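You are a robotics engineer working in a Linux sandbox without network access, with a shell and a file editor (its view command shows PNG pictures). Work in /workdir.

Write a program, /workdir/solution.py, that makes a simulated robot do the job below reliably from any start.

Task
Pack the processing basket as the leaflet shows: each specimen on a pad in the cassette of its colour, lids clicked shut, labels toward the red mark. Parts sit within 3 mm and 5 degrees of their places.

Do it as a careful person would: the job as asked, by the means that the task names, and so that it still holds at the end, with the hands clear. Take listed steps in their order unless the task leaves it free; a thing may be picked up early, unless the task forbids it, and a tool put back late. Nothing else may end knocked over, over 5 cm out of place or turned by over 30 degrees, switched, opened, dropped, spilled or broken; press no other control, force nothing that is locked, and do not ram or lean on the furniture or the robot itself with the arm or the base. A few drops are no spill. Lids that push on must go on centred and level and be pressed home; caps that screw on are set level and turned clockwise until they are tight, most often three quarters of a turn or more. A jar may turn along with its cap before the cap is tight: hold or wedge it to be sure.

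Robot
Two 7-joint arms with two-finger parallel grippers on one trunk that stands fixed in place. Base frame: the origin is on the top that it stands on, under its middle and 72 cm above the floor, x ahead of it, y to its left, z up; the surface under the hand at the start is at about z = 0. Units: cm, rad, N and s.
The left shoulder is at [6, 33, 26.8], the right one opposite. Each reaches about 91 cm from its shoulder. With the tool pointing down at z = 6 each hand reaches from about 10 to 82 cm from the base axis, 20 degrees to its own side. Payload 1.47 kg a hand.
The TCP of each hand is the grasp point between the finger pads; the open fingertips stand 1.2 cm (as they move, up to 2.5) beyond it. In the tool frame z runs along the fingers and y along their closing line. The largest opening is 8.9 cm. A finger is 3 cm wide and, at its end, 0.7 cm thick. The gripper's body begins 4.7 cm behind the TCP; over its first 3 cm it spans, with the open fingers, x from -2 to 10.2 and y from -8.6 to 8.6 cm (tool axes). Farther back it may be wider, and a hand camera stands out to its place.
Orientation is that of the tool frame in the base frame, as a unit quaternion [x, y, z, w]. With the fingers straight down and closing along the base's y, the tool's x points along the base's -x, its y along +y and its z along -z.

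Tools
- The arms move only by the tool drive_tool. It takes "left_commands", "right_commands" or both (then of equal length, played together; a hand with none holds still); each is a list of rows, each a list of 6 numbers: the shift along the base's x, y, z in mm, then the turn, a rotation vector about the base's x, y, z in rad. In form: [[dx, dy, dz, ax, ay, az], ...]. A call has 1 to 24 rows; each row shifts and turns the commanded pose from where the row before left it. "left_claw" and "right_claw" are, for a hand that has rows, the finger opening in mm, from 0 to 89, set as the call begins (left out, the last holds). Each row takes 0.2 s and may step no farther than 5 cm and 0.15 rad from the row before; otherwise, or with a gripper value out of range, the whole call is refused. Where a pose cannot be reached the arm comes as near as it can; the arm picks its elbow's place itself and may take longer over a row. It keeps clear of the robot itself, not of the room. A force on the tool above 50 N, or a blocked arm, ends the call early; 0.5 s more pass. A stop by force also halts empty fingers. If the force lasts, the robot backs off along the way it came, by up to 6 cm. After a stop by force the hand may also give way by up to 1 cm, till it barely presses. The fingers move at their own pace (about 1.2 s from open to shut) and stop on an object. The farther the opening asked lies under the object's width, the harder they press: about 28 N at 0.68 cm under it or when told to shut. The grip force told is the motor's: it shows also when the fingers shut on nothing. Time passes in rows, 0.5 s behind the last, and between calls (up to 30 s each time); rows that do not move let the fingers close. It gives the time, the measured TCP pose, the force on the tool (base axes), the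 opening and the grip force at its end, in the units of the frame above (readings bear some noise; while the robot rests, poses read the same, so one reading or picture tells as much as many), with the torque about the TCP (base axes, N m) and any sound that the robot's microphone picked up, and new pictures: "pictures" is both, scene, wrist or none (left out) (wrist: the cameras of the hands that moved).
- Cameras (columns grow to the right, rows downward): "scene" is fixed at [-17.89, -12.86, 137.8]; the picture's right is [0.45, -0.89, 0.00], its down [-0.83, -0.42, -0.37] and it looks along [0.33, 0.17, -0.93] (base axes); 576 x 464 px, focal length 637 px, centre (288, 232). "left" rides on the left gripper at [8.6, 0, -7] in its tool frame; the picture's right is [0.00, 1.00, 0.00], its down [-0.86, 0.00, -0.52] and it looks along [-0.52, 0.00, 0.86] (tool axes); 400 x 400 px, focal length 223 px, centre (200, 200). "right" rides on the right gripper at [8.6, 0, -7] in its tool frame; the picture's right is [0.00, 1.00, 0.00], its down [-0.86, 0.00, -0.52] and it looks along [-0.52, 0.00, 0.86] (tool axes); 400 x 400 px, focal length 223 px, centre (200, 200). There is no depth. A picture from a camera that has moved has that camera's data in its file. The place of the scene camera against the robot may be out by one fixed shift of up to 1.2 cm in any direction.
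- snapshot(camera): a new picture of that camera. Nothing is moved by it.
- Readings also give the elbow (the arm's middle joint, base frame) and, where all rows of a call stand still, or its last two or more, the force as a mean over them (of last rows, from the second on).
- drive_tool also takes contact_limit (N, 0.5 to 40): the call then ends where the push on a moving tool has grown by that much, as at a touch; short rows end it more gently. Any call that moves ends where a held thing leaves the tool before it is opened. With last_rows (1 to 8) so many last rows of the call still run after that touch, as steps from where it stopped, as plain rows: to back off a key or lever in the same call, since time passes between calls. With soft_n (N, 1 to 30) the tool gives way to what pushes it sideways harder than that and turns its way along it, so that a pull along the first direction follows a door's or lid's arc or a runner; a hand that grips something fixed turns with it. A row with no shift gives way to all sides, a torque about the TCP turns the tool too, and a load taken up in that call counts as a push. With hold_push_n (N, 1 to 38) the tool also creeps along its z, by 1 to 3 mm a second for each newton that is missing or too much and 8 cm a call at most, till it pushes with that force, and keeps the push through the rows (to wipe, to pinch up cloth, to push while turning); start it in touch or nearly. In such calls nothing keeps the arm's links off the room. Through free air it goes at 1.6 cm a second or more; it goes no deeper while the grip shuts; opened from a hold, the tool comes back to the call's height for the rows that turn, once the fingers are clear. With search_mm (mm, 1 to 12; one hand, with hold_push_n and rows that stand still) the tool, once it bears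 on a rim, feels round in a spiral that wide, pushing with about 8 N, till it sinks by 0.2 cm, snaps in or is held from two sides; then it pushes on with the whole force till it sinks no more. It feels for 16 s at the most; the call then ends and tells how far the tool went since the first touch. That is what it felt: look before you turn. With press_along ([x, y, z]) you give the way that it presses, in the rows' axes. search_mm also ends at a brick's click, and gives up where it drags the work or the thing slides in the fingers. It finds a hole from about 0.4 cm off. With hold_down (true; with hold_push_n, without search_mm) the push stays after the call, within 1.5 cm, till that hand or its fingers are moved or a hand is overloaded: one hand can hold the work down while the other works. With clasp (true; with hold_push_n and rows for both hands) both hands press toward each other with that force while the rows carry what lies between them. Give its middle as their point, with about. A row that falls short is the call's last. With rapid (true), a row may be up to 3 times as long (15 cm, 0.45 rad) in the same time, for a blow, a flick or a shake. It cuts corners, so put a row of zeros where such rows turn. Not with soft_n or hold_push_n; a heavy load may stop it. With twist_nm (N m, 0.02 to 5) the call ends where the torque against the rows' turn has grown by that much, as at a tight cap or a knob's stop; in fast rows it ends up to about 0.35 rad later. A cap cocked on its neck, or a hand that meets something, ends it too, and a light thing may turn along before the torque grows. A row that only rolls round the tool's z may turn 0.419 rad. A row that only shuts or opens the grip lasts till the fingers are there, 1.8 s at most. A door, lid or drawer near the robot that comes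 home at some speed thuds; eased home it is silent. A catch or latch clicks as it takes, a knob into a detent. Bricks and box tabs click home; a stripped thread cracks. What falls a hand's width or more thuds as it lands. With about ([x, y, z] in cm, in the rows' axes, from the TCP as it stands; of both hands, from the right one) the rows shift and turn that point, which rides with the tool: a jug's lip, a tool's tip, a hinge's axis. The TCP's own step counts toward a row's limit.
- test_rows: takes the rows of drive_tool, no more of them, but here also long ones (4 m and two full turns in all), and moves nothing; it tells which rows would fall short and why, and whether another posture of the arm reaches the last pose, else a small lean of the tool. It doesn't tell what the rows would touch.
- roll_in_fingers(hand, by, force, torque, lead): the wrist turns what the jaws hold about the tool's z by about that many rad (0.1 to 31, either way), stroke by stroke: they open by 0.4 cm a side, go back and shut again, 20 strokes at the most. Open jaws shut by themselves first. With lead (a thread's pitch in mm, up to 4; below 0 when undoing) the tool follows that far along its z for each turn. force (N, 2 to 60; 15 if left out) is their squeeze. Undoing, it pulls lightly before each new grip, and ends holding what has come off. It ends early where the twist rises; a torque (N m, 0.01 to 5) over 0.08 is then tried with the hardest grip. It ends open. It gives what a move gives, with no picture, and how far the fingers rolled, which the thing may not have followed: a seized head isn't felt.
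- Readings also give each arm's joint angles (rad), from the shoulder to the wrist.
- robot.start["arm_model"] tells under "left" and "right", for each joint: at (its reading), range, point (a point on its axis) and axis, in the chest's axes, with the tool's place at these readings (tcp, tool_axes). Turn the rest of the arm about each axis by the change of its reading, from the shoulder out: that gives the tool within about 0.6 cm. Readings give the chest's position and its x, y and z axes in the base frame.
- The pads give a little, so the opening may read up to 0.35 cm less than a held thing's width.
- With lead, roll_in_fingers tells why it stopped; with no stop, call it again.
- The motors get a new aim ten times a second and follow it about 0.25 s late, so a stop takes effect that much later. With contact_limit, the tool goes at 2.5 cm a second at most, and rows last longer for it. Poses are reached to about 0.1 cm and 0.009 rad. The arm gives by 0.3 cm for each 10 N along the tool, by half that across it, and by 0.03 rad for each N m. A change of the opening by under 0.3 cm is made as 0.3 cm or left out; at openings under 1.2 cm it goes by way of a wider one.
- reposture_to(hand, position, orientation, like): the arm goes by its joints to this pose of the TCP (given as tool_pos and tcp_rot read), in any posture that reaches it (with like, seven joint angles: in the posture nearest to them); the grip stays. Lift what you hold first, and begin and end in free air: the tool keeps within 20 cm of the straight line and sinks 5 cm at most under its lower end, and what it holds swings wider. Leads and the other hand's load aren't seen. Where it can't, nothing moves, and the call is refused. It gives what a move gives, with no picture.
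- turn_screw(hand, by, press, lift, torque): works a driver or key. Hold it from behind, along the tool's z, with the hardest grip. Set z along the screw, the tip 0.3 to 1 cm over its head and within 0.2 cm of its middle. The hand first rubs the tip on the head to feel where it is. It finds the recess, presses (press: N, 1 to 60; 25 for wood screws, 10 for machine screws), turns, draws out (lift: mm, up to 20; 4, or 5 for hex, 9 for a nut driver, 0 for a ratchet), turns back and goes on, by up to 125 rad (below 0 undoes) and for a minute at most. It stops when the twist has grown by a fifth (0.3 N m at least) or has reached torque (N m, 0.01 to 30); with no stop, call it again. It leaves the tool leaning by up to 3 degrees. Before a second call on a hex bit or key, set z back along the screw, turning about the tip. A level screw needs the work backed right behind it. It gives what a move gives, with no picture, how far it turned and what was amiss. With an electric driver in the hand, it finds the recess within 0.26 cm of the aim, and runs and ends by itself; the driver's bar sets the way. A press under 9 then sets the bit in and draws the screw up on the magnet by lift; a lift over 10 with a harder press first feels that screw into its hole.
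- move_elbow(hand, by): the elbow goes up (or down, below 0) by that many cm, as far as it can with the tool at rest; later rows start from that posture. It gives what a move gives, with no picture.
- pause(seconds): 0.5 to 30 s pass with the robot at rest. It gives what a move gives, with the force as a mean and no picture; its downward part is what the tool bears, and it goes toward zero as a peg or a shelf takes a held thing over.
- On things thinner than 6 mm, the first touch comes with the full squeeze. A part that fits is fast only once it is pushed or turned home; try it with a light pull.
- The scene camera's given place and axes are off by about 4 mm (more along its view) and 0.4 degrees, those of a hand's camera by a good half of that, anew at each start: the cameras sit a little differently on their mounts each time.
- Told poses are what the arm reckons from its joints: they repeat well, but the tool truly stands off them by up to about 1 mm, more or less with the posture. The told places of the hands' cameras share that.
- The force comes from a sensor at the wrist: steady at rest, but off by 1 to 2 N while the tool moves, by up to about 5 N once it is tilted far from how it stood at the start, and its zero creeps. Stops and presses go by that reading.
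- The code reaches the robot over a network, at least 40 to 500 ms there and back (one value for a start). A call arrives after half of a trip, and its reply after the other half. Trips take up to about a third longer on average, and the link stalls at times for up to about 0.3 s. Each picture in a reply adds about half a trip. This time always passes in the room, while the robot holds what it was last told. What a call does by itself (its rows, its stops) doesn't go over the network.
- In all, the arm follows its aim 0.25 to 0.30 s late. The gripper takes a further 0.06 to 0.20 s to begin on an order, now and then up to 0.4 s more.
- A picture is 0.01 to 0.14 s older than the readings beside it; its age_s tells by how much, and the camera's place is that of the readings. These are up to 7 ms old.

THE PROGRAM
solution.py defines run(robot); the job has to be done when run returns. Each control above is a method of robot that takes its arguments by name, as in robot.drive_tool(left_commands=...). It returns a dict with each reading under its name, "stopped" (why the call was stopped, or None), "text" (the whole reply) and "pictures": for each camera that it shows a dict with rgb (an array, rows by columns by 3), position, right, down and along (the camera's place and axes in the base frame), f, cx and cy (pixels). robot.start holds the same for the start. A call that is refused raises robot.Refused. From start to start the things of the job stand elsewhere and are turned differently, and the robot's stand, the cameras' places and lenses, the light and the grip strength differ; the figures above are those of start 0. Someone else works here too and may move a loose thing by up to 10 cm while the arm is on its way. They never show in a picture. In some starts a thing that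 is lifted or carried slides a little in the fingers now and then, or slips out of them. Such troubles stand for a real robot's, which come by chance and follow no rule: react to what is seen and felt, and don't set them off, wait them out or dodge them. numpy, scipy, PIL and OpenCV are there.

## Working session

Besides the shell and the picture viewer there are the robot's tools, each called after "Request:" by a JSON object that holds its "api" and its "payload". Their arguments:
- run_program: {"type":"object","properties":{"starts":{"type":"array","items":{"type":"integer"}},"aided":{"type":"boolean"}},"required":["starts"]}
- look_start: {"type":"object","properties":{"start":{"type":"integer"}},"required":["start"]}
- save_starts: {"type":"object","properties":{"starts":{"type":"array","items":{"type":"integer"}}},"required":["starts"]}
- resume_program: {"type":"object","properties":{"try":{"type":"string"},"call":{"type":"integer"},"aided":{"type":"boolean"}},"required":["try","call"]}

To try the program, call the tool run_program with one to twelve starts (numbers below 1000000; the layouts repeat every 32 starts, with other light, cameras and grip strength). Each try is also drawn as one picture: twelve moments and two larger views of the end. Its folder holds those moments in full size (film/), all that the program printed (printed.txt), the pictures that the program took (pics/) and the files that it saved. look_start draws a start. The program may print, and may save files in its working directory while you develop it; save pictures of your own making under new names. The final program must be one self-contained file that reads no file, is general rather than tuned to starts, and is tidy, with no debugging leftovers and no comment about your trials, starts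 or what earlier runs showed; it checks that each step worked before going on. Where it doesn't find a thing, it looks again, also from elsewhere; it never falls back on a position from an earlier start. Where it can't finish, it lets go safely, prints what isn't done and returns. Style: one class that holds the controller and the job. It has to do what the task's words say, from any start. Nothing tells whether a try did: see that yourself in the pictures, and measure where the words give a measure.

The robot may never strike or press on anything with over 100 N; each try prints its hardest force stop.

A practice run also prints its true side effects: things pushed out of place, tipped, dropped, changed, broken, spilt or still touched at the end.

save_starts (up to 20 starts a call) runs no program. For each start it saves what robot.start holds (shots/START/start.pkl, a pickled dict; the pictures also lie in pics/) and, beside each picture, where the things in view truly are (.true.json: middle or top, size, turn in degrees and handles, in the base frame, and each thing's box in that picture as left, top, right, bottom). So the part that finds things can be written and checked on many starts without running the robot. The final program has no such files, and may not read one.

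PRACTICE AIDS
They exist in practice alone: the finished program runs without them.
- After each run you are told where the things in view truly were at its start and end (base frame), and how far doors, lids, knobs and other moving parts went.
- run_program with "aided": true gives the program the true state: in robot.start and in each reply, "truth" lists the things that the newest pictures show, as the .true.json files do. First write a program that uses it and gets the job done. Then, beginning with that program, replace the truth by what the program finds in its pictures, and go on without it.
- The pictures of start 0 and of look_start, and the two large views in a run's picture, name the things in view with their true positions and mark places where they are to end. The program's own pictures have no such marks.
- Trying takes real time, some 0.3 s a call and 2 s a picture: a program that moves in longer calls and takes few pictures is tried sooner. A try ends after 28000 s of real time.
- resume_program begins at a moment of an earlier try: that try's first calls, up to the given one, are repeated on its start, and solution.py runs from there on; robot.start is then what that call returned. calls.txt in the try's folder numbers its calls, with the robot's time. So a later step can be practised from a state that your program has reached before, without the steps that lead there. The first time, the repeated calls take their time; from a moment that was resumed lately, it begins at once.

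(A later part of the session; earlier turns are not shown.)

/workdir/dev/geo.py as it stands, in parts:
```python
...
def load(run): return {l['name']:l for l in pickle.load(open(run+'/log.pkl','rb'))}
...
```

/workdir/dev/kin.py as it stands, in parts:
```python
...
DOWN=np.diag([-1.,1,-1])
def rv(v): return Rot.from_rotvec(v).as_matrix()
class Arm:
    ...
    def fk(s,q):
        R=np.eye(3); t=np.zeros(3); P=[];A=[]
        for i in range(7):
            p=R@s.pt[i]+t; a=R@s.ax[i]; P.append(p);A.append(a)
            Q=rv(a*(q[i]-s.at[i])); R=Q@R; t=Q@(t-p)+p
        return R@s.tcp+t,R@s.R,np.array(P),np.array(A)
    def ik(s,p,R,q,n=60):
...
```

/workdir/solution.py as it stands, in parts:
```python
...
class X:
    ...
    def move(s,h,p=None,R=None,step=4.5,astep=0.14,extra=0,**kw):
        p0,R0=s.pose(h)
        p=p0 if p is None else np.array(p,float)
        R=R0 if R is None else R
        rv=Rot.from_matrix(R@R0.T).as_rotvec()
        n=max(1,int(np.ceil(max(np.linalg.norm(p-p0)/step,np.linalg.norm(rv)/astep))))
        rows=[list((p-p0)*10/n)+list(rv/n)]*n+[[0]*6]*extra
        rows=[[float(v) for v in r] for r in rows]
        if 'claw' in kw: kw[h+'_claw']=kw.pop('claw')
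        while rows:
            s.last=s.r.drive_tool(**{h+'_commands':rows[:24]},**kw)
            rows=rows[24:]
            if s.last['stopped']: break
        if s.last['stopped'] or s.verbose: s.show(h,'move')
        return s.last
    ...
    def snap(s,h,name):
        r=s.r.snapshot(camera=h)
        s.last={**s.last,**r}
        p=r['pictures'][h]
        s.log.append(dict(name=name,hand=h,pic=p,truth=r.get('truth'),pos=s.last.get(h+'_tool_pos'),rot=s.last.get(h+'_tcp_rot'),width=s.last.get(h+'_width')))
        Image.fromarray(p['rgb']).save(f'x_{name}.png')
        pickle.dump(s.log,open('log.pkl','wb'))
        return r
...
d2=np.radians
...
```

View /tmp/m1.png

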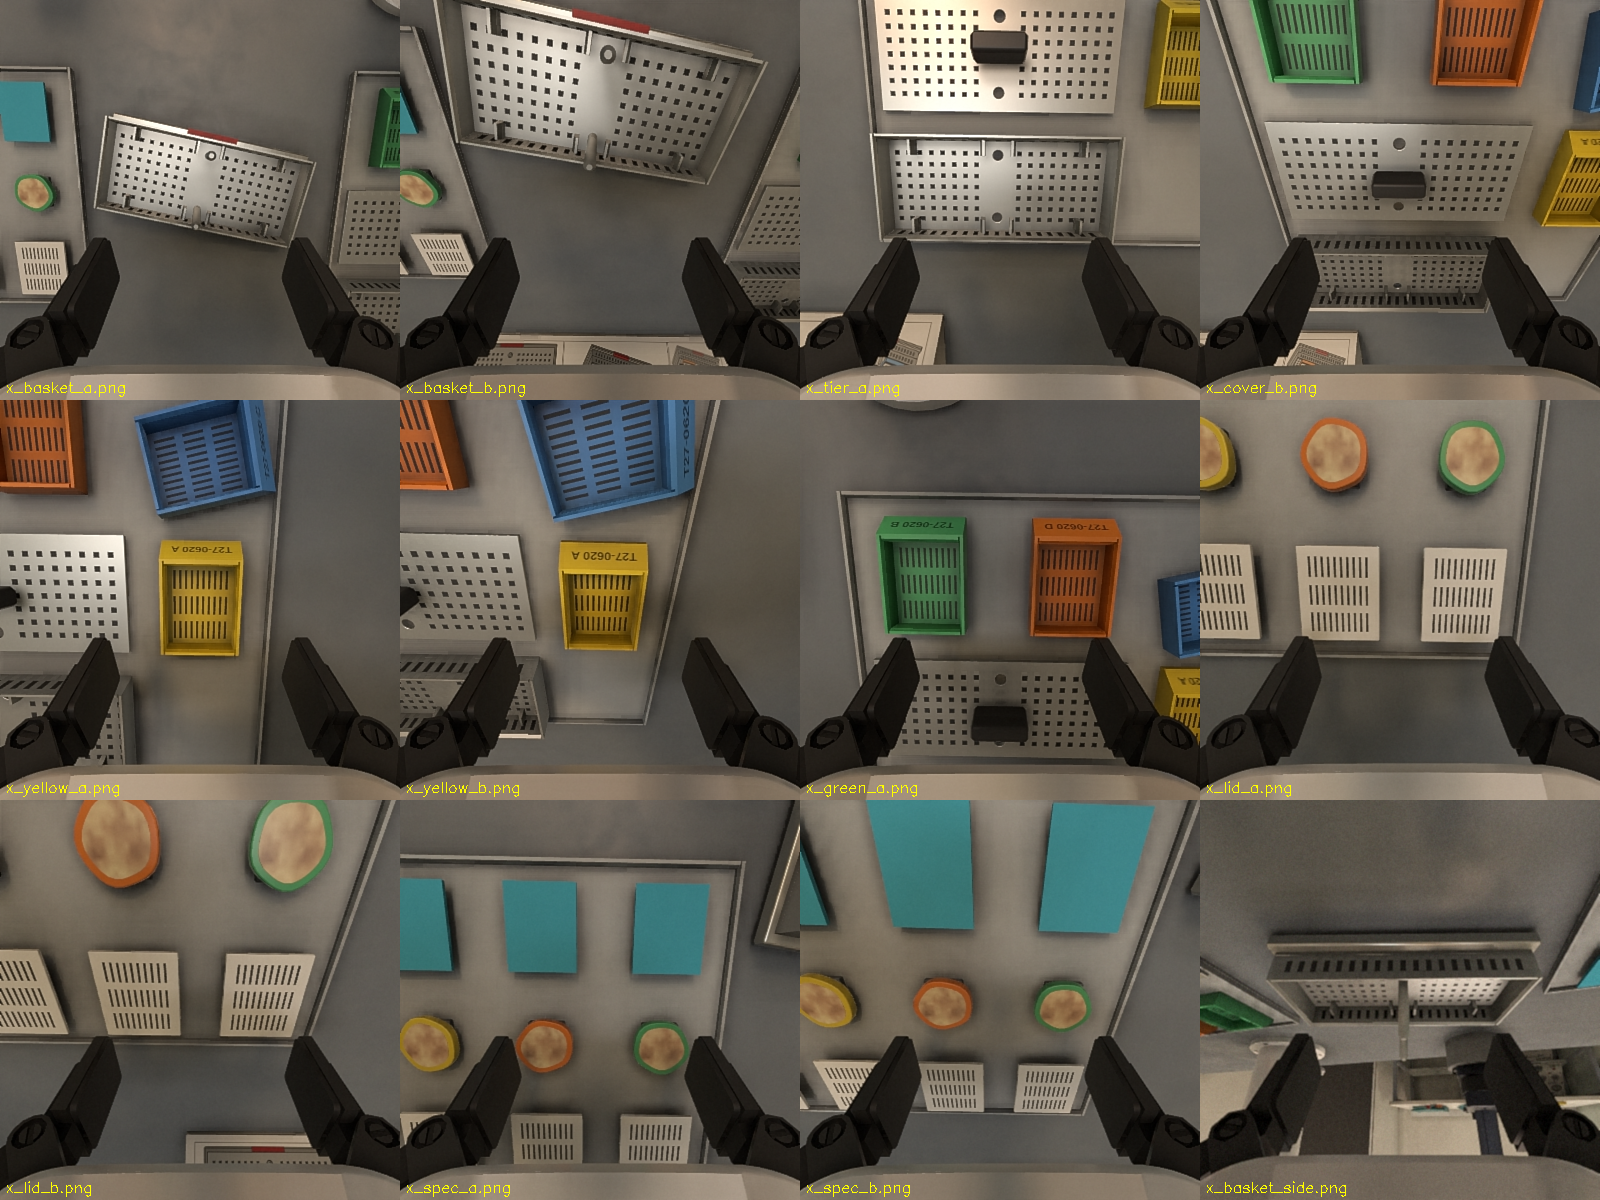

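```bash
cd /workdir && python3 - <<'E'
import pickle,json,glob,numpy as np
s=pickle.load(open('shots/0/start.pkl','rb'))
print(s.keys())
print(s['arm_model']['left'])
print(s['text'][:1500])
print({k:(v if k!='rgb' else v.shape) for k,v in s['pictures']['left'].items()})
for n in range(32):
    T=[]
    for f in glob.glob(f'shots/{n}/pics/*.true.json'):
        for t in json.load(open(f))['things']:
            if not any(t['name']==u['name'] and t['centre']==u['centre'] for u in T): T.append(t)
    b=[t for t in T if t['name']=='processing basket']
    def r(t,sy): return np.hypot(t['centre'][0]-6,t['centre'][1]-sy)
    print(n,len(T),[(t['centre'][:2],t['yaw']) for t in b],'cass r',sorted(round(r(t,33)) for t in T if t['name']=='large cassette'),'pad r',sorted(round(r(t,-33)) for t in T if 'pad' in t['name']),'spec r',sorted(round(r(t,-33)) for t in T if 'spec' in t['name']))
E
cat runs/007_start7/printed.txt | cut -c1-260 | head -70
```

```text
dict_keys(['stopped', 'text', 't', 'left_tool_pos', 'left_tcp_rot', 'left_force', 'left_moment', 'left_width', 'left_finger_force', 'left_joint angles', 'left_elbow', 'right_tool_pos', 'right_tcp_rot', 'right_force', 'right_moment', 'right_width', 'right_finger_force', 'right_joint angles', 'right_elbow', 'chest position', 'chest axes', 'pictures', 'arm_model'])
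{'at': [0.69185, -0.55117, -0.36861, 2.28376, -0.19391, 1.3823, -2.73127], 'range': [[-3.05433, 3.05433], [-2.02458, 2.05949], [-3.05433, 3.05433], [-0.05236, 3.15905], [-3.05433, 3.05433], [-1.65806, 3.10669], [-3.05433, 3.05433]], 'point': [[6.0, 33.0, 0.0], [6.0, 33.0, 0.0], [-5.82, 42.79, 24.96], [-1.4, 41.58, 27.53], [31.35, 28.95, 28.57], [31.35, 28.95, 28.57], [38.32, 25.92, 18.87]], 'axis': [[0.0, 0.0, -1.0], [0.638, 0.77, 0.0], [0.4033, -0.3341, -0.8519], [0.3587, 0.9142, -0.1887], [-0.9006, 0.3921, 0.1876], [0.3993, 0.9168, 0.0005], [0.0, -0.0006, 1.0]], 'slides': [False, False, False, False, False, False, False], 'tcp': [38.32, 25.93, 3.89], 'tool_axes': [[-1.0, 0.0005, 0.0], [0.0005, 1.0, 0.0006], [0.0, 0.0006, -1.0]]}
t: 0.0
left_tool_pos: [38.34, 25.91, 30.69]
left_tcp_rot: [0.001, 1.0, 0.0, 0.0]
left_force: [0.0, 0.0, 0.0]
left_moment: [0.0, 0.0, 0.0]
left_width: 8.87
left_finger_force: 0.0
left_joint angles: [0.691, -0.552, -0.368, 2.283, -0.194, 1.382, -2.731]
left_elbow: [-1.4, 41.61, 54.29]
right_tool_pos: [37.91, -9.83, 32.02]
right_tcp_rot: [0.001, 1.0, 0.0, 0.0]
right_force: [0.0, 0.0, 0.0]
right_moment: [0.0, 0.0, 0.0]
right_width: 8.87
right_finger_force: 0.2
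right_joint angles: [0.859, -0.293, -0.199, 2.072, -0.058, 1.36, -2.459]
right_elbow: [4.39, -36.4, 56.29]
chest position: [-0.01, -0.03, 26.8]
chest axes: [[1.0, -0.0004, 0.0], [0.0004, 1.0, 0.0], [0.0, 0.0, 1.0]]
{'position': array([29.82, 25.86, 37.7 ]), 'right': array([1.1e-03, 1.0e+00, 6.0e-04]), 'down': array([ 0.8559, -0.0013,  0.517 ]), 'along': array([ 5.170e-01, -1.000e-04, -8.559e-01]), 'f': 222.9, 'cx': 200.0, 'cy': 200.0, 'age_s': 0.053, 'rgb': (400, 400, 3)}
0 16 [([27.5, 13.2], -102.0)] cass r [16, 19, 27, 33] pad r [15, 19, 26, 33] spec r [23, 26, 31, 37]
1 16 [([23.9, 2.1], -30.0)] cass r [17, 17, 21, 27] pad r [23, 24, 24, 27] spec r [30, 31, 32, 34]
2 16 [([24.7, 7.0], -20.0)] cass r [13, 15, 17, 26] pad r [18, 18, 22, 27] spec r [26, 26, 28, 33]
3 16 [([24.8, 14.9], -141.0)] cass r [13, 15, 21, 29] pad r [21, 24, 29, 35] spec r [29, 31, 35, 40]
4 16 [([19.1, -3.0], 71.0)] cass r [19, 19, 22, 29] pad r [15, 16, 19, 20] spec r [23, 23, 25, 26]
5 16 [([28.6, 10.7], -106.0)] cass r [15, 15, 20, 28] pad r [18, 20, 24, 30] spec r [26, 27, 31, 35]
6 16 [([32.3, -2.3], -156.0)] cass r [22, 22, 25, 36] pad r [14, 16, 17, 20] spec r [22, 23, 23, 26]
7 16 [([23.6, 6.6], -105.0)] cass r [17, 17, 21, 30] pad r [15, 16, 20, 26] spec r [23, 24, 27, 32]
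8 16 [([32.6, 2.0], 142.0)] cass r [19, 19, 22, 29] pad r [17, 19, 19, 23] spec r [25, 26, 26, 30]
9 16 [([18.8, -5.0], 75.0)] cass r [24, 25, 29, 40] pad r [11, 12, 15, 17] spec r [19, 20, 22, 23]
10 16 [([29.3, 0.5], 133.0)] cass r [18, 18, 22, 28] pad r [15, 17, 18, 21] spec r [23, 24, 25, 27]
11 16 [([21.8, 6.6], 76.0)] cass r [19, 21, 23, 32] pad r [21, 27] spec r [24, 27, 32]
12 16 [([23.8, -5.5], 8.0)] cass r [22, 24, 28, 34] pad r [18, 19, 20, 25] spec r [25, 26, 27, 31]
13 16 [([28.5, 6.8], 177.0)] cass r [14, 14, 19, 24] pad r [22, 23, 23, 27] spec r [30, 31, 31, 34]
14 16 [([33.7, 3.0], 24.0)] cass r [24, 24, 28, 37] pad r [14, 16, 21, 28] spec r [22, 23, 27, 33]
15 16 [([26.6, 10.2], -137.0)] cass r [18, 19, 24, 33] pad r [15, 18, 23, 30] spec r [23, 25, 29, 34]
16 16 [([28.0, 2.1], 154.0)] cass r [15, 15, 20, 25] pad r [19, 20, 21, 25] spec r [27, 28, 28, 31]
17 16 [([24.7, 3.5], -171.0)] cass r [15, 17, 18, 32] pad r [13, 14, 17, 23] spec r [21, 22, 23, 28]
18 16 [([22.1, 1.2], 171.0)] cass r [15, 17, 18, 27] pad r [18, 19, 20, 25] spec r [25, 26, 27, 31]
19 16 [([28.9, -5.7], 20.0)] cass r [20, 21, 26, 30] pad r [17, 17, 20, 21] spec r [25, 25, 27, 27]
20 16 [([31.5, 5.2], -143.0)] cass r [20, 21, 22, 32] pad r [18, 20, 21, 25] spec r [26, 27, 28, 31]
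21 16 [([32.1, -8.1], -23.0)] cass r [24, 26, 32, 34] pad r [15, 18, 23] spec r [22, 23, 24, 29]
22 16 [([18.9, -8.9], -129.0)] cass r [22, 25, 31, 32] pad r [12, 14, 14, 20] spec r [20, 21, 21, 25]
23 16 [([31.0, 5.0], 87.0)] cass r [23, 23, 26, 41] pad r [14, 15, 20, 26] spec r [22, 23, 26, 31]
24 16 [([24.2, -2.7], 14.0)] cass r [22, 23, 26, 39] pad r [13, 16, 21] spec r [21, 22, 23, 27]
25 16 [([50.2, 21.3], -113.0)] cass r [63, 71, 81, 85] pad r [43, 46, 50, 54] spec r [35, 39, 43, 49]
26 16 [([32.3, 5.3], -175.0)] cass r [16, 21] pad r [23, 24, 25, 27] spec r [31, 32, 33, 34]
27 16 [([31.8, 6.2], -162.0)] cass r [17, 17, 20, 27] pad r [18, 19, 21, 25] spec r [26, 27, 28, 32]
28 16 [([24.5, -0.8], -91.0)] cass r [17, 18, 21, 28] pad r [15, 17, 18, 22] spec r [23, 24, 25, 28]
29 16 [([23.7, 2.2], 113.0)] cass r [18, 18, 22, 28] pad r [21, 22, 22, 27] spec r [29, 30, 30, 33]
30 16 [([25.4, 7.3], -115.0)] cass r [19, 19, 22, 31] pad r [17, 18, 22, 28] spec r [25, 25, 29, 34]
31 16 [([31.0, -4.5], 122.0)] cass r [23, 23, 26, 33] pad r [14, 15, 20] spec r [22, 23, 24, 26]
[ 0.34642301 -0.2299136  -0.29503165  2.513595    3.05352309 -0.85026155
 -3.02462891]
 t 9.3 left [27.97, 32.99, 15.04] [1.0, 0.0, 0.0, 0.0] F [0.2, -0.1, 0.0] M [0.03, 0.03, 0.0] w 8.89 0.1 q [0.408, -0.236, -0.347, 2.513, 3.037, -0.853, -3.002] stop None
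r18 every row is in reach
r16 every row is in reach
r15 every row is in reach
r14 every row is in reach
r13 every row is in reach
r12 left hand would fall short: row 2 (row 2: the arm would meet the robot's body; short by 5.1 cm and 0.0 rad; no clear posture reaches the last pose from here; it does with the tool turned by [-0.192, 0.192, 0.0] rad about the base 
r11 left hand would fall short: row 1, 2 (row 1: the arm would meet the robot's body; short by 1.5 cm and 0.0 rad; no clear posture reaches the last pose from here; it does with the tool turned by [0.0, 0.262, 0.0] rad about the base 
r15 -170 left hand would fall short: row 1, 2, 3 (row 1: joint 6, 7 at its end (1 is at the shoulder); short by 0.1 cm and 1.536 rad; no clear posture reaches the last pose from here; it does with the tool turned by [-0.436, 0.297, 0.0] ra
r15 -90 left hand would fall short: row 1, 2, 3 (row 1: joint 6, 7 at its end (1 is at the shoulder); short by 0.1 cm and 0.14 rad; no clear posture reaches the last pose from here; it does with the tool turned by [-0.192, 0.192, 0.0] rad
r15 -45 every row is in reach
r15 45 every row is in reach
r15 90 left hand would fall short: row 2, 3 (row 2: the arm would meet the robot's body; short by 0.8 cm and 0.0 rad; no clear posture reaches the last pose from here; it does with the tool turned by [0.0, 0.262, 0.0] rad about the base 
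r15 170 left hand would fall short: row 2, 3 (row 2: the arm would meet the robot's body; short by 3.4 cm and 0.0 rad; no clear posture reaches the last pose from here; it does with the tool turned by [-0.297, 0.436, 0.0] rad about the ba
 t 14.9 left [21.0, 33.03, 9.94] [1.0, 0.0, 0.0, 0.0] F [0.1, -0.2, 0.4] M [0.03, 0.02, 0.0] w 8.89 0.0 q [0.618, -0.412, -0.456, 2.817, 2.869, -0.716, -2.738] stop None
 t 16.0 left [21.03, 32.98, 6.01] [1.0, 0.0, -0.001, -0.001] F [-0.2, 0.4, 0.4] M [-0.05, -0.03, 0.01] w 8.89 0.2 q [0.787, -0.284, -0.621, 2.852, 2.82, -0.548, -2.679] stop None
 t 20.4 left [28.0, 7.99, 14.02] [1.0, 0.001, -0.001, -0.003] F [0.4, -0.1, 0.2] M [0.02, 0.05, 0.0] w 8.89 0.1 q [2.943, -0.384, -1.869, 2.142, 2.683, -0.941, -1.801] stop None
 t 23.9 left [28.03, 33.0, 15.0] [1.0, -0.001, -0.001, -0.002] F [0.2, 0.1, 0.2] M [-0.01, 0.02, 0.0] w 8.89 0.1 q [1.543, -0.785, -1.066, 2.601, 2.384, -1.129, -2.122] stop None
[-0.34525887 -0.22980823  0.29350453  2.51357389 -3.05351511 -0.85025317
  3.02437849]
 t 32.4 left [28.06, 32.98, 14.98] [1.0, 0.002, 0.0, 0.0] F [0.2, 0.0, 0.1] M [0.02, 0.03, 0.0] w 8.89 0.1 q [-0.396, -0.232, 0.339, 2.512, -3.04, -0.85, 3.011] stop None
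r18 every row is in reach
r16 every row is in reach
r15 every row is in reach
r14 every row is in reach
r13 every row is in reach
r12 left hand would fall short: row 1, 2 (row 1: the arm would meet the robot's body; short by 0.3 cm and 0.0 rad; no clear posture reaches the last pose from here; it does with the tool turned by [-0.192, 0.192, 0.0] rad about the ba
r11 left hand would fall short: row 1, 2 (row 1: the arm would meet the robot's body; short by 1.5 cm and 0.0 rad; no clear posture reaches the last pose from here; it does with the tool turned by [0.0, 0.262, 0.0] rad about the base 
r15 -170 left hand would fall short: row 2, 3 (row 2: the arm would meet the robot's body; short by 3.2 cm and 0.0 rad; no clear posture reaches the last pose from here; it does with the tool turned by [-0.436, 0.297, 0.0] rad about the ba
r15 -90 left hand would fall short: row 2, 3 (row 2: the arm would meet the robot's body; short by 0.8 cm and 0.0 rad; no clear posture reaches the last pose from here; it does with the tool turned by [-0.192, 0.192, 0.0] rad about the ba
r15 -45 every row is in reach
r15 45 left hand would fall short: row 2, 3 (row 2: the arm would meet the robot's body; short by 3.8 cm and 0.0 rad; another posture of the arm reaches the last pose)
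r15 90 left hand would fall short: row 1, 2, 3 (row 1: joint 6, 7 at its end (1 is at the shoulder); short by 0.1 cm and 0.14 rad; no clear posture reaches the last pose from here; it does with the tool turned by [0.0, 0.262, 0.0] rad ab
r15 170 left hand would fall short: row 1, 2, 3 (row 1: joint 6, 7 at its end (1 is at the shoulder); short by 0.1 cm and 1.536 rad; no clear posture reaches the last pose from here; it does with the tool turned by [-0.297, 0.436, 0.0] ra
 t 38.1 left [20.94, 32.99, 10.02] [1.0, 0.002, 0.001, 0.0] F [0.4, -0.3, -0.2] M [0.06, 0.06, 0.0] w 8.89 0.0 q [-0.609, -0.419, 0.447, 2.82, -2.873, -0.719, 2.744] stop None
 t 39.1 left [21.06, 32.92, 5.93] [1.0, 0.002, 0.0, 0.0] F [0.1, -0.1, -0.2] M [0.02, 0.02, 0.01] w 8.89 0.0 q [-0.785, -0.286, 0.627, 2.854, -2.817, -0.546, 2.686] stop None
 t 44.3 left [27.97, 8.16, 14.01] [1.0, 0.0, 0.001, 0.001] F [0.0, -0.2, 0.0] M [0.05, 0.0, 0.0] w 8.89 0.1 q [-1.126, -0.895, 1.466, 2.239, -2.178, -1.239, 2.986] stop None
 t 47.1 left [27.96, 33.0, 14.97] [1.0, 0.001, 0.001, 0.0] F [0.0, -0.2, -0.2] M [0.04, -0.01, 0.0] w 8.89 0.0 q [-1.347, -0.572, 0.998, 2.569, -2.564, -0.99, 2.37] stop None
far 25 0 every row is in reach
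far 25 90 every row is in reach
far 25 180 every row is in reach
far 30 0 right hand would fall short: row 2, 3 (row 2: the arm would meet the other arm; short by 2.7 cm and 0.0 rad; no clear posture reaches the last pose from here; it does with the tool turned by [0.0, 0.262, 0.0] rad about the base ax
far 30 90 right hand would fall short: row 2, 3 (row 2: the arm would meet the other arm; short by 2.7 cm and 0.0 rad; no clear posture reaches the last pose from here; it does with the tool turned by [0.0, 0.262, 0.0] rad about the base ax
far 30 180 right hand would fall short: row 2, 3 (row 2: the arm would meet the other arm; short by 2.7 cm and 0.0 rad; another posture of the arm reaches the last pose)
far 34 0 right hand would fall short: row 2, 3 (row 2: the arm would meet the other arm; short by 5.7 cm and 0.0 rad; no clear posture reaches the last pose from here; it does with the tool turned by [0.367, 0.367, 0.0] rad about the base 
far 34 90 right hand would fall short: row 2, 3 (row 2: the arm would meet the other arm; short by 5.5 cm and 0.0 rad; no clear posture reaches the last pose from here; it does with the tool turned by [0.192, 0.192, 0.0] rad about the base 
far 34 180 right hand would fall short: row 2, 3 (row 2: the arm would meet the other arm; short by 5.5 cm and 0.0 rad; no clear posture reaches the last pose from here; it does with the tool turned by [0.262, 0.0, 0.0] rad about the base ax
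far 37 0 right hand would fall short: row 2, 3 (row 2: the arm would meet the other arm; short by 8.0 cm and 0.0 rad; no clear posture reaches the last pose from here; it does with the tool turned by [0.367, 0.367, 0.0] rad about the base 
far 37 90 right hand would fall short: row 2, 3 (row 2: the arm would meet the other arm; short by 7.9 cm and 0.0 rad; no clear posture reaches the last pose from here; it does with the tool turned by [0.367, 0.367, 0.0] rad about the base 
far 37 180 right hand would fall short: row 2, 3 (row 2: the arm would meet the other arm; short by 7.7 cm and 0.0 rad; no clear posture reaches the last pose from here; it does with the tool turned by [0.262, 0.0, 0.0] rad about the base ax
far 40 0 right hand would fall short: row 2, 3 (row 2: the arm would meet the other arm; short by 10.5 cm and 0.0 rad; no clear posture reaches the last pose from here)
far 40 90 right hand would fall short: row 2, 3 (row 2: the arm would meet the other arm; short by 10.1 cm and 0.0 rad; no clear posture reaches the last pose from here)
far 40 180 right hand would fall short: row 2, 3 (row 2: the arm would meet the other arm; short by 10.0 cm and 0.0 rad; no clear posture reaches the last pose from here; it does with the tool turned by [0.524, 0.0, 0.0] rad about the base a
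```

```bash
cd /workdir && cat > /tmp/t.py <<'E'
import sys; sys.path.insert(0,'dev')
from kin import *
s=pickle.load(open('shots/0/start.pkl','rb'))
a=Arm(s['arm_model']['left'])
def rz(t): return rv([0,0,t])
np.set_printoptions(precision=2,suppress=True,linewidth=150)
for r,z in ((22,12),(25,12),(30,12),(25,20),(35,12)):
  p=np.array([6+r,33,z])
  for yaw in (180,140):
    R=rz(np.radians(yaw))@DOWN
    q0=a.ik(p,R,[0,0,0,2.3,0,.8,np.radians(yaw-180)])
    for s5 in (1,-1):
      for s7 in (1,-1):
        q1=a.ik(p,R,[0,0,0,2.4,2.9*s5,-.8,2.7*s7])
        if q1 is None or q0 is None: print(r,yaw,s5,s7,None); continue
        P=np.array([a.fk(q0+(q1-q0)*t)[0]-p for t in np.linspace(0,1,21)])
        T=[np.degrees(np.arccos(-a.fk(q0+(q1-q0)*t)[1][2,2])) for t in np.linspace(0,1,21)]
        print(r,z,yaw,s5,s7,q1,'dev min',P.min(0),'max',P.max(0),'tilt',round(max(T)))
E
python3 /tmp/t.py
```

```text
22 180 1 1 None/tmp/t.py:17: RuntimeWarning: invalid value encountered in arccos
  T=[np.degrees(np.arccos(-a.fk(q0+(q1-q0)*t)[1][2,2])) for t in np.linspace(0,1,21)]
Traceback (most recent call last):
  File "/tmp/t.py", line 18, in <module>
    print(r,z,yaw,s5,s7,q1,'dev min',P.min(0),'max',P.max(0),'tilt',round(max(T)))
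                                                                    ~~~~~^^^^^^^^
ValueError: cannot convert float NaN to integer
```

```bash
cd /workdir && sed -i 's/np.arccos(-a.fk(q0+(q1-q0)\*t)\[1\]\[2,2\])/np.arccos(np.clip(-a.fk(q0+(q1-q0)*t)[1][2,2],-1,1))/' /tmp/t.py && python3 /tmp/t.py
```

```text
22 180 1 1 None
22 12 180 1 -1 [ 0.41 -0.17 -0.36  2.55  3.05 -0.75 -3.03] dev min [ 0.   -5.67 -0.21] max [18.82  8.78  9.45] tilt 49
22 12 180 -1 1 [-0.41 -0.17  0.36  2.55 -3.05 -0.75  3.03] dev min [ 0.   -8.77 -0.21] max [18.82  5.68  9.45] tilt 49
22 180 -1 -1 None
22 12 140 1 1 [ 0.41 -0.17 -0.36  2.55  3.05 -0.75  2.56] dev min [-0.   -5.67 -0.21] max [18.82  8.79  9.45] tilt 49
22 12 140 1 -1 [ 1.41 -0.52 -1.1   2.61  2.53 -0.89 -3.05] dev min [ 0.   -9.03 -0.18] max [19.37  1.7  12.52] tilt 55
22 12 140 -1 1 [-0.5  -0.17  0.44  2.55 -3.03 -0.75  2.3 ] dev min [-0.   -8.34 -0.24] max [18.87  5.92  9.46] tilt 49
22 140 -1 -1 None
25 180 1 1 None
25 12 180 1 -1 [ 0.91 -0.09 -0.86  2.45  3.04 -0.76 -3.02] dev min [-0.   -5.46 -0.44] max [18.16  8.4   8.16] tilt 47
25 12 180 -1 1 [-0.91 -0.09  0.86  2.45 -3.04 -0.76  3.01] dev min [-0.   -8.4  -0.44] max [18.16  5.46  8.16] tilt 47
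25 180 -1 -1 None
25 12 140 1 1 [ 0.9  -0.09 -0.85  2.45  3.04 -0.76  2.57] dev min [-0.   -5.43 -0.43] max [18.15  8.46  8.17] tilt 47
25 12 140 1 -1 [ 1.59 -0.52 -1.29  2.51  2.49 -0.9  -3.05] dev min [-0.   -7.82 -0.02] max [19.2   2.35 12.98] tilt 54
25 12 140 -1 1 [-1.   -0.1   0.94  2.45 -3.02 -0.76  2.29] dev min [-0.   -8.06 -0.51] max [18.2   5.66  8.15] tilt 47
25 140 -1 -1 None
30 180 1 1 None
30 12 180 1 -1 [-0.61  0.11  0.65  2.27  3.04 -0.79 -3.03] dev min [ 0.   -2.4  -0.26] max [17.7  11.59  8.  ] tilt 44
30 12 180 -1 1 [ 0.61  0.11 -0.65  2.27 -3.04 -0.79  3.03] dev min [ -0.   -11.59  -0.26] max [17.7   2.4   7.99] tilt 44
30 180 -1 -1 None
30 12 140 1 1 [-0.57  0.11  0.61  2.27  3.05 -0.79  2.54] dev min [ 0.   -2.42 -0.24] max [17.7  11.64  8.07] tilt 44
30 12 140 1 -1 [-1.27  0.56  1.59  2.33  2.43 -0.96 -3.05] dev min [ 0.   -2.81 -3.45] max [16.58  4.53  0.07] tilt 33
30 12 140 -1 1 [ 0.57  0.11 -0.61  2.27 -3.05 -0.79  2.34] dev min [  0.   -11.64  -0.24] max [17.7   2.42  8.08] tilt 44
30 140 -1 -1 None
25 180 1 1 None
25 20 180 1 -1 [ 0.43 -0.21 -0.37  2.33  3.05 -1.01 -3.03] dev min [-0.   -7.19 -0.3 ] max [22.32 10.87 14.31] tilt 63
25 20 180 -1 1 [-0.43 -0.21  0.37  2.33 -3.05 -1.01  3.03] dev min [ -0.   -10.87  -0.3 ] max [22.32  7.19 14.31] tilt 63
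25 180 -1 -1 None
25 20 140 1 1 [ 0.43 -0.21 -0.37  2.33  3.05 -1.01  2.56] dev min [-0.   -7.19 -0.3 ] max [22.32 10.87 14.31] tilt 63
25 20 140 1 -1 [ 1.48 -0.64 -1.05  2.39  2.55 -1.18 -3.05] dev min [ -0.   -10.13  -0.1 ] max [22.06  3.04 19.08] tilt 70
25 20 140 -1 1 [-0.44 -0.21  0.38  2.33 -3.05 -1.01  2.32] dev min [ -0.   -10.82  -0.31] max [22.33  7.22 14.31] tilt 63
25 140 -1 -1 None
35 180 1 1 None
35 12 180 1 -1 [-0.25  0.25  0.3   2.07  3.04 -0.83 -3.04] dev min [-0.   -2.57 -0.17] max [18.06 11.8   8.55] tilt 45
35 12 180 -1 1 [ 0.25  0.25 -0.3   2.07 -3.04 -0.83  3.04] dev min [ -0.   -11.79  -0.17] max [18.06  2.57  8.55] tilt 45
35 180 -1 -1 None
35 12 140 1 1 [-0.24  0.25  0.28  2.07  3.05 -0.83  2.54] dev min [-0.   -2.56 -0.16] max [18.04 11.87  8.56] tilt 45
35 12 140 1 -1 [-1.05  0.66  1.41  2.15  2.36 -1.04 -3.05] dev min [-0.   -4.25 -2.59] max [17.7   3.82  0.93] tilt 37
35 12 140 -1 1 [ 0.23  0.25 -0.27  2.07 -3.05 -0.83  2.35] dev min [ -0.   -11.9   -0.16] max [18.04  2.56  8.57] tilt 45
35 140 -1 -1 None
```

```bash
mkdir -p /workdir/dev/m && cd /workdir && cat > dev/motion.py <<'E'
import numpy as np, cv2, pickle, time
from scipy.spatial.transform import Rotation
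from PIL import Image
HANDS=('left','right')
DOWN = np.diag([-1.,1,-1])
UP=np.array([0,0,1.])
def rot(v): return cv2.Rodrigues(np.asarray(v,float))[0]
def rotvec(R): return Rotation.from_matrix(R).as_rotvec()
def rz(a): return rot([0,0,a])
def wrap(a,period=2*np.pi): return (a+period/2)%period-period/2
def heading(R): return np.arctan2(-R[0,1],R[1,1])
def tip(w):
    y=3.5465-(8.87-w)/2
    return np.sqrt(5.5**2-y*y)-3.004
class Blocked(Exception): pass
class Motion:
    def __init__(s,robot):
        s.robot=robot; s.state=dict(robot.start); s.model=robot.start.get('arm_model') or pickle.load(open('/workdir/shots/0/start.pkl','rb'))['arm_model']
        s.aim={h:s.pose(h) for h in HANDS}; s.log=[]
    def pose(s,h): return np.array(s.state[h+'_tool_pos']),Rotation.from_quat(s.state[h+'_tcp_rot']).as_matrix()
    def joints(s,h): return np.array(s.state[h+'_joint angles'])
    def shoulder(s,h): return np.array(s.model[h]['point'][0])+s.state['chest position']
    def show(s,h,tag=''):
        l=s.state
        print(tag,'t',l['t'],h,l[h+'_tool_pos'],'F',l[h+'_force'],'M',l[h+'_moment'],'w',l[h+'_width'],l[h+'_finger_force'],'q',np.round(l[h+'_joint angles'],2),'stop',l['stopped'],{k:v for k,v in s.reply.items() if not k.startswith(HANDS+('chest','text','t','pictures','stopped'))})
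    def fk(s,h,q):
        m=s.model[h]; chest=np.array(s.state['chest position'])
        R=np.eye(3); t=chest.copy(); P=[];A=[]
        for point,axis,angle in zip(m['point'],m['axis'],q-m['at']):
            P.append(R@point+t); A.append(R@axis/np.linalg.norm(axis))
            Q=rot(A[-1]*angle); R=Q@R; t=Q@(t-P[-1])+P[-1]
        return R@m['tcp']+t,R@np.transpose(m['tool_axes']),np.array(P),np.array(A)
    def ik(s,h,p,R,q):
        lo,hi=np.transpose(s.model[h]['range']); q=np.clip(q,lo,hi)
        for _ in range(40):
            x,Rx,P,A=s.fk(h,q); e=np.r_[(p-x)/30,rotvec(R@Rx.T)]
            if np.abs(e).max()<1e-3: return q
            J=np.c_[np.cross(A,x-P)/30,A].T; free=np.ones(7,bool)
            for k in range(2):
                Jf=J*free; d=Jf.T@np.linalg.solve(Jf@Jf.T+1e-4*np.eye(6),e)
                free&=~(((q<=lo)&(d<0))|((q>=hi)&(d>0)))
            q=np.clip(q+d*min(1,.5/np.abs(d).max()),lo,hi)
        return None
    def polar(s,h,p):
        d=p[:2]-s.shoulder(h)[:2]; return np.hypot(*d),np.arctan2(d[1],d[0])
    def postures(s,h,p,R):
        r,az=s.polar(h,p); sg=-1 if h=='left' else 1
        tw=wrap(heading(R)-az-np.pi)
        seeds=[[sg*az,0,0,2.3,0,.8,-sg*tw]]
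        for j5 in (2.9,-2.9):
            for t in ({wrap(tw+np.pi)}|({-wrap(tw+np.pi)} if abs(tw)<.4 else set())):
                seeds.append([sg*az,0,0,2.4,j5,-.8,-sg*t])
        return [q for q in (s.ik(h,p,R,np.array(k)) for k in seeds) if q is not None]
    def between(s,a,b,turn=None,step=3.,swing=.14):
        (p0,R0),(p1,R1)=a,b
        if turn is None: turn=wrap(heading(R1)-heading(R0))
        lean=rotvec(rz(-turn)@R1@R0.T)
        n=max(1,int(np.ceil(max(np.linalg.norm(p1-p0)/step,(abs(turn)+np.linalg.norm(lean))/swing))))
        return [(p0+(p1-p0)*k,rz(turn*k)@rot(lean*k)@R0) for k in np.arange(1,n+1)/n]
    def rows(s,h,path):
        path=[s.aim[h]]+list(path)
        return [[float(v) for v in np.r_[(p1-p0)*10,rotvec(R1@R0.T)]] for (p0,R0),(p1,R1) in zip(path,path[1:])]
    def take(s,reply):
        s.reply=reply; s.state.update(reply); return reply
    def drive(s,h,path,claw=None,**kw):
        rows=s.rows(h,path)
        if claw is not None: kw[h+'_claw']=float(np.clip(claw*10,0,89))
        for k in range(0,len(rows),24):
            s.take(s.robot.drive_tool(**{h+'_commands':rows[k:k+24]},**kw))
            want=path[min(k+23,len(path)-1)]; p,R=s.pose(h)
            short='short' in s.state['text']
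            if s.state['stopped'] or short:
                s.show(h,'STOP'); print(s.state['text'][:300])
                s.aim[h]=(p,R); return False
            s.aim[h]=want
        return True
    def go(s,h,p=None,R=None,step=3.,still=0,**kw):
        goal=(s.aim[h][0] if p is None else np.array(p,float),s.aim[h][1] if R is None else R)
        return s.drive(h,s.between(s.aim[h],goal,step=step)+[goal]*still,**kw)
    def shift(s,h,d,**kw): return s.go(h,s.aim[h][0]+d,**kw)
    def grip(s,h,w): 
        s.drive(h,[s.aim[h]],claw=w); s.show(h,'grip %.2f'%w); return s.state[h+'_width']
    def feasible(s,h,path):
        t=s.robot.test_rows(**{h+'_commands':s.rows(h,path)})['text']
        if 'every row is in reach' in t: return True
        print('   test:',t[:200]); return False
    def route(s,h,goal,turn,level,**kw):
        p0,R0=s.aim[h]; p1,R1=goal
        z=max(level,min(p0[2],p1[2]))
        a=(np.r_[p0[:2],max(z,p0[2])],R0); b=(np.r_[p1[:2],max(z,p1[2])],R1)
        path=s.between(s.aim[h],a,**kw) if a[0][2]>p0[2] else []
        clear=min(s.polar(h,p0)[0],s.polar(h,p1)[0],24)
        for p,R in s.between(a,b,turn,**kw):
            r,az=s.polar(h,p)
            path.append((p+max(0,clear-r)*np.array([np.cos(az),np.sin(az),0]),R))
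        return path+(s.between(b,goal,**kw) if b[0][2]>p1[2] else [])
    def direct(s,h,goal,then,level):
        p0,R0=s.aim[h]; q=s.joints(h); sense=np.sign(s.fk(h,q)[3][6,2])
        t0=wrap(heading(goal[1])-heading(R0)); daz=s.polar(h,goal[0])[1]-s.polar(h,p0)[1]
        for turn in (t0,t0-np.sign(t0)*2*np.pi):
            if abs(q[6]+sense*(turn-daz))>3.2: continue
            if s.feasible(h,s.route(h,goal,turn,level,step=14,swing=.6)+list(then)):
                if not s.drive(h,s.route(h,goal,turn,level,step=4)+[goal]): raise Blocked()
                return True
        return False
    def reposture(s,h,p,R,q):
        try: s.take(s.robot.reposture_to(hand=h,position=p.tolist(),orientation=Rotation.from_matrix(R).as_quat().tolist(),like=q.tolist()))
        except s.robot.Refused as e:
            print('refused',e); return False
        s.aim[h]=(p,R); s.show(h,'repo'); return True
    def travel(s,h,goal,then=(),level=12.):
        if s.direct(h,goal,then,level): return True
        r,az=s.polar(h,goal[0]); r0,az0=s.polar(h,s.aim[h][0])
        az=az0 if r0<r else az
        gate=np.r_[s.shoulder(h)[:2]+22*np.array([np.cos(az),np.sin(az)]),13.]
        R=rz(az+np.pi)@DOWN
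        if not s.direct(h,(gate,R),(),level) and not s.direct(h,(gate,s.aim[h][1]),(),level): print('no gate')
        for q in s.postures(h,gate,R):
            if s.reposture(h,gate,R,q) and s.direct(h,goal,then,level): return True
        return False
    def snap(s,h,name):
        r=s.robot.snapshot(camera=h); p=r['pictures'][h]
        s.log.append(dict(name=name,hand=h,pic=p,truth=r.get('truth'),pos=s.state[h+'_tool_pos'],rot=s.state[h+'_tcp_rot'],width=s.state[h+'_width']))
        Image.fromarray(p['rgb']).save(f'x_{name}.png'); pickle.dump(s.log,open('log.pkl','wb'))
        return r
E
cat > dev/e6.py <<'E'
def run(robot):
    np.set_printoptions(precision=2,suppress=True,linewidth=200)
    m=Motion(robot); d2=np.radians
    def tr(r,name,near):
        t=min([t for t in r['truth'] if name in t['name']],key=lambda t:np.hypot(t['centre'][0]-near[0],t['centre'][1]-near[1]))
        print('truth',t['name'],t['centre'],t['yaw'],t['tilt'],t['foot_top_z']); return np.array(t['centre'][:2]),d2(t['yaw'])
    def flip(h,pa,ya,pb,yb):
        def cost(f): return max(abs(wrap(y+f-m.polar(h,p)[1]-np.pi)) for p,y in ((pa,ya),(pb,yb)))
        return min((np.pi/2,-np.pi/2),key=cost)
    def look(h,xy,R,name,z=11,back=4,then=()):
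        print('travel',m.travel(h,(np.r_[xy,z]-R[:,0]*back,R),then)); m.show(h,name); return m.snap(h,name)
    m.travel('right',(np.array([32,-38,30.]),rz(np.pi)@DOWN))
    r=look('left',[24,7],rz(d2(90))@DOWN,'basket',z=16); B,by=tr(r,'processing',[24,7])
    def seat(x,y): return B+rz(by)[:2,:2]@[x,y]
    def job(h,name,near,tag,width,ztip,opening,close,target,zend,rel,along=np.pi/2,tyaw=None):
        c,y=near[:2],d2(near[2]); f=flip(h,c,y+along-np.pi/2,target,by+along-np.pi/2)+along-np.pi/2
        R=rz(y+f)@DOWN; zg=ztip+tip(width)
        m.grip(h,opening)
        r=look(h,c,R,tag+'_0',then=[(np.r_[c,zg],R)]); c,y2=tr(r,name,c); R=rz(y2+f)@DOWN
        m.go(h,np.r_[c,zg+3],R); m.go(h,np.r_[c,zg],step=.4,contact_limit=4,still=1); m.show(h,'down'); m.snap(h,tag+'_1')
        m.grip(h,close); m.shift(h,UP*4,step=1,still=1); m.show(h,'lifted'); r=m.snap(h,tag+'_2'); c2,y3=tr(r,name,c)
        off=R[:2,:2].T@(c2-m.pose(h)[0][:2]); print('offset',off)
        R=rz(by+f)@DOWN; t=target-R[:2,:2]@off; ze=zend+tip(width)
        r=look(h,t,R,tag+'_3',z=9+tip(width),back=5,then=[(np.r_[t,ze+2],R),(np.r_[t,ze],R)]); tr(r,name,t); tr(r,'processing',t)
        m.go(h,np.r_[t,9+tip(width)]); m.go(h,np.r_[t,ze+3],still=1); m.show(h,'above'); r=m.snap(h,tag+'_4'); tr(r,name,t); print('target',target)
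        m.go(h,np.r_[t,ze-.3],step=.15,contact_limit=3); m.show(h,'placed'); print('tip z',m.pose(h)[0][2]-tip(width)); r=m.snap(h,tag+'_5'); tr(r,name,t)
        m.grip(h,rel); m.go(h,np.r_[t,11.5],step=1.5); m.shift(h,-R[:,0]*5,still=1); r=m.snap(h,tag+'_6'); tr(r,name,t)
        return t,R
    job('left','large',np.array([32.2,47.7,-105]),'cass',5.2,1.1,6.6,4.5,seat(-4.1,0),2.4,5.9)
    m.travel('left',(np.array([32,38,30.]),rz(np.pi)@DOWN))
    r=look('right',[28,-25],rz(d2(180))@DOWN,'tray',z=28,back=10)
    for t in r['truth']: print(t['name'],t['centre'],t['yaw'])
    def far(name): 
        t=max([t for t in r['truth'] if name in t['name']],key=lambda t:t['centre'][1]); return np.r_[t['centre'][:2],t['yaw']]
    P,S,L=far('pad'),far('spec'),far('lid')
    job('right','pad',P,'pad',4.4,1.25,5.8,4.0,seat(-4.1,.65),3.4,4.9)
    job('right','spec',S,'spec',3.9,1.2,5.4,3.5,seat(-4.1,.65),3.4,4.5)
    t,R=job('right','lid',L,'lid',5.2,1.45,6.6,4.5,seat(-4.1,.65),3.4,5.9)
    h='right'
    m.grip(h,0); m.go(h,np.r_[t,11.5]); m.go(h,np.r_[t,7.5]); m.go(h,np.r_[t,5],step=.15,contact_limit=3); m.show(h,'touch')
    for k in range(10):
        m.shift(h,-UP*.1,still=3); m.show(h,'press'); print(m.state['text'][-200:] if 'click' in m.state['text'] else '')
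        if m.state[h+'_force'][2]>36: break
    m.go(h,np.r_[t,11.5]); m.shift(h,-R[:,0]*5,still=1); r=m.snap(h,'pressed'); tr(r,'lid',t)
E
cat dev/motion.py dev/e6.py > solution.py; python3 -c "
import json
for t in json.load(open('shots/7/pics/000_scene.true.json'))['things']: print(t['name'],t['centre'],t['yaw'])"
```

```text
processing basket [23.6, 6.6, 3.9] -105.0
upper tier [42.7, 33.2, 1.7] -90.0
large cassette [32.2, 47.7, 1.3] -90.0
biopsy pad [20.9, -11.1, 1.3] -90.0
inked specimen [28.8, -27.0, 1.3] -90.0
large cassette [22.0, 28.2, 1.3] -90.0
biopsy pad [21.0, -19.1, 1.3] -90.0
inked specimen [28.7, -11.0, 1.3] -90.0
large cassette [21.9, 47.2, 1.3] -90.0
biopsy pad [21.0, -27.1, 1.3] -90.0
inked specimen [28.8, -35.0, 1.3] -90.0
large cassette [21.9, 37.7, 1.3] -90.0
biopsy pad [21.0, -35.1, 1.3] -90.0
inked specimen [28.8, -19.0, 1.3] -90.0
basket cover [32.4, 33.2, 1.8] -90.0
cassette lid [37.0, -11.0, 1.4] -90.0
```

Request:
{"api": "run_program", "payload": {"starts": [7], "aided": true}}

```text
start 7: the program ran to its end; ended at 172 s after 115 calls; force stops 0; side effects: none; picture: runs/009_start7/film.png
truly, at the start (base frame, cm): processing basket middle [23.6, 6.6, 3.9], turned -105.0 degrees; upper tier middle [42.7, 33.2, 1.7], turned -90.0 degrees; large cassette middle [32.2, 47.7, 1.3], turned -90.0 degrees; biopsy pad middle [20.9, -11.1, 1.3], turned -90.0 degrees; inked specimen middle [28.8, -27.0, 1.3], turned -90.0 degrees; large cassette middle [22.0, 28.2, 1.3], turned -90.0 degrees; biopsy pad middle [21.0, -19.1, 1.3], turned -90.0 degrees; inked specimen middle [28.7, -11.0, 1.3], turned -90.0 degrees; large cassette middle [21.9, 47.2, 1.3], turned -90.0 degrees; biopsy pad middle [21.0, -27.1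, 1.3], turned -90.0 degrees; inked specimen middle [28.8, -35.0, 1.3], turned -90.0 degrees; large cassette middle [21.9, 37.7, 1.3], turned -90.0 degrees; biopsy pad middle [21.0, -35.1, 1.3], turned -90.0 degrees; inked specimen middle [28.8, -19.0, 1.3], turned -90.0 degrees; basket cover middle [32.4, 33.2, 1.8], turned -90.0 degrees; cassette lid middle [37.0, -11.0, 1.4], turned -90.0 degrees
truly, at the end (base frame, cm): processing basket middle [23.6, 6.6, 3.9], turned -105.0 degrees; upper tier middle [42.7, 33.2, 1.7], turned -90.0 degrees; large cassette middle [24.6, 10.5, 2.7], turned -105.0 degrees; large cassette middle [22.0, 28.2, 1.3], turned -90.0 degrees; large cassette middle [21.9, 47.2, 1.3], turned -90.0 degrees; large cassette middle [21.9, 37.7, 1.3], turned -90.0 degrees; basket cover middle [32.4, 33.2, 1.8], turned -90.0 degrees; cassette lid middle [25.2, 10.3, 3.5], turned -105.0 degrees; cassette lid middle [37.1, -19.0, 1.4], turned -90.0 degrees; cassette tray middle [32.2, 37.7, 0.5], turned -90.0 degrees; specimen tray middle [29.3, -23.0, 0.6], turned -90.0 degrees; basket leaflet middle [61.1, -1.3, 13.3], turned -81.0 degrees
2, 0.001, 0.0]
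left_force: [0.1, -0.1, -0.1]
left_moment: [0.03, 0.01, 0.0]
left_width: 5.88
left_finger_force: 0.0
left_joint angles: [-0.122, -0.752, -0.051, 2.461, -0.035, 1.429, -0.157]
left_elbow: [-10.1, 31.3, 51.81]
right_to
touch t 151.5 right [25.26, 10.44, 6.4] F [0.1, -0.4, 1.2] M [0.02, -0.02, 0.01] w 0.0 19.9 q [-0.92 -0.6   2.02  2.16  0.74  0.84  0.9 ] stop stopped in row 10 (right hand): the force on the tool changed by as much as was asked; the commanded pose now lies on the row's line, as far along as the tool got {'head pan, tilt': [0.087, 1.091]}
press t 153.2 right [25.25, 10.35, 6.39] F [-0.1, 0.0, 3.0] M [0.05, 0.0, 0.01] w 0.0 20.1 q [-0.92 -0.6   2.02  2.17  0.74  0.84  0.89] stop None {'head pan, tilt': [0.087, 1.091]}

press t 154.8 right [25.22, 10.36, 6.37] F [-1.1, -1.0, 5.9] M [0.0, 0.01, 0.01] w 0.0 20.2 q [-0.92 -0.6   2.02  2.17  0.75  0.84  0.89] stop None {'head pan, tilt': [0.087, 1.091]}

press t 156.5 right [25.26, 10.42, 6.36] F [0.1, -0.5, 7.1] M [0.01, -0.01, 0.01] w 0.0 20.8 q [-0.92 -0.6   2.02  2.17  0.75  0.84  0.89] stop None {'head pan, tilt': [0.087, 1.091]}

press t 158.2 right [25.27, 10.44, 6.35] F [-0.3, -0.3, 9.0] M [0.02, -0.02, 0.01] w 0.0 19.8 q [-0.92 -0.6   2.02  2.17  0.75  0.84  0.89] stop None {'head pan, tilt': [0.087, 1.091]}

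press t 159.9 right [25.3, 10.46, 6.34] F [-0.9, -0.9, 11.2] M [0.0, -0.01, 0.01] w 0.0 20.3 q [-0.92 -0.6   2.02  2.17  0.75  0.84  0.89] stop None {'head pan, tilt': [0.087, 1.091]}

press t 161.5 right [25.31, 10.49, 6.32] F [-1.0, -1.1, 11.5] M [-0.01, 0.0, 0.01] w 0.0 20.2 q [-0.92 -0.6   2.02  2.16  0.75  0.84  0.89] stop None {'head pan, tilt': [0.087, 1.091]}

press t 163.2 right [25.34, 10.52, 6.31] F [-1.4, -1.6, 13.7] M [-0.01, 0.0, 0.01] w 0.0 19.6 q [-0.92 -0.6   2.03  2.16  0.75  0.84  0.89] stop None {'head pan, tilt': [0.087, 1.091]}

press t 164.8 right [25.34, 10.48, 6.2] F [-1.2, -2.6, 14.7] M [-0.07, 0.04, 0.01] w 0.0 19.9 q [-0.92 -0.61  2.03  2.16  0.75  0.84  0.89] stop None {'head pan, tilt': [0.087, 1.091], 'heard': 'snap'}

press t 166.5 right [25.35, 10.48, 6.19] F [-2.5, -3.3, 16.9] M [-0.07, 0.08, 0.0] w 0.0 19.9 q [-0.92 -0.61  2.03  2.16  0.75  0.84  0.89] stop None {'head pan, tilt': [0.087, 1.091]}

press t 168.2 right [25.36, 10.48, 6.18] F [-1.6, -3.6, 18.8] M [-0.1, 0.08, 0.02] w 0.0 20.3 q [-0.92 -0.61  2.03  2.16  0.75  0.84  0.89] stop None {'head pan, tilt': [0.087, 1.091]}

truth cassette lid [25.2, 10.3, 3.5] -105.0 0 [3.2, 3.8]
```

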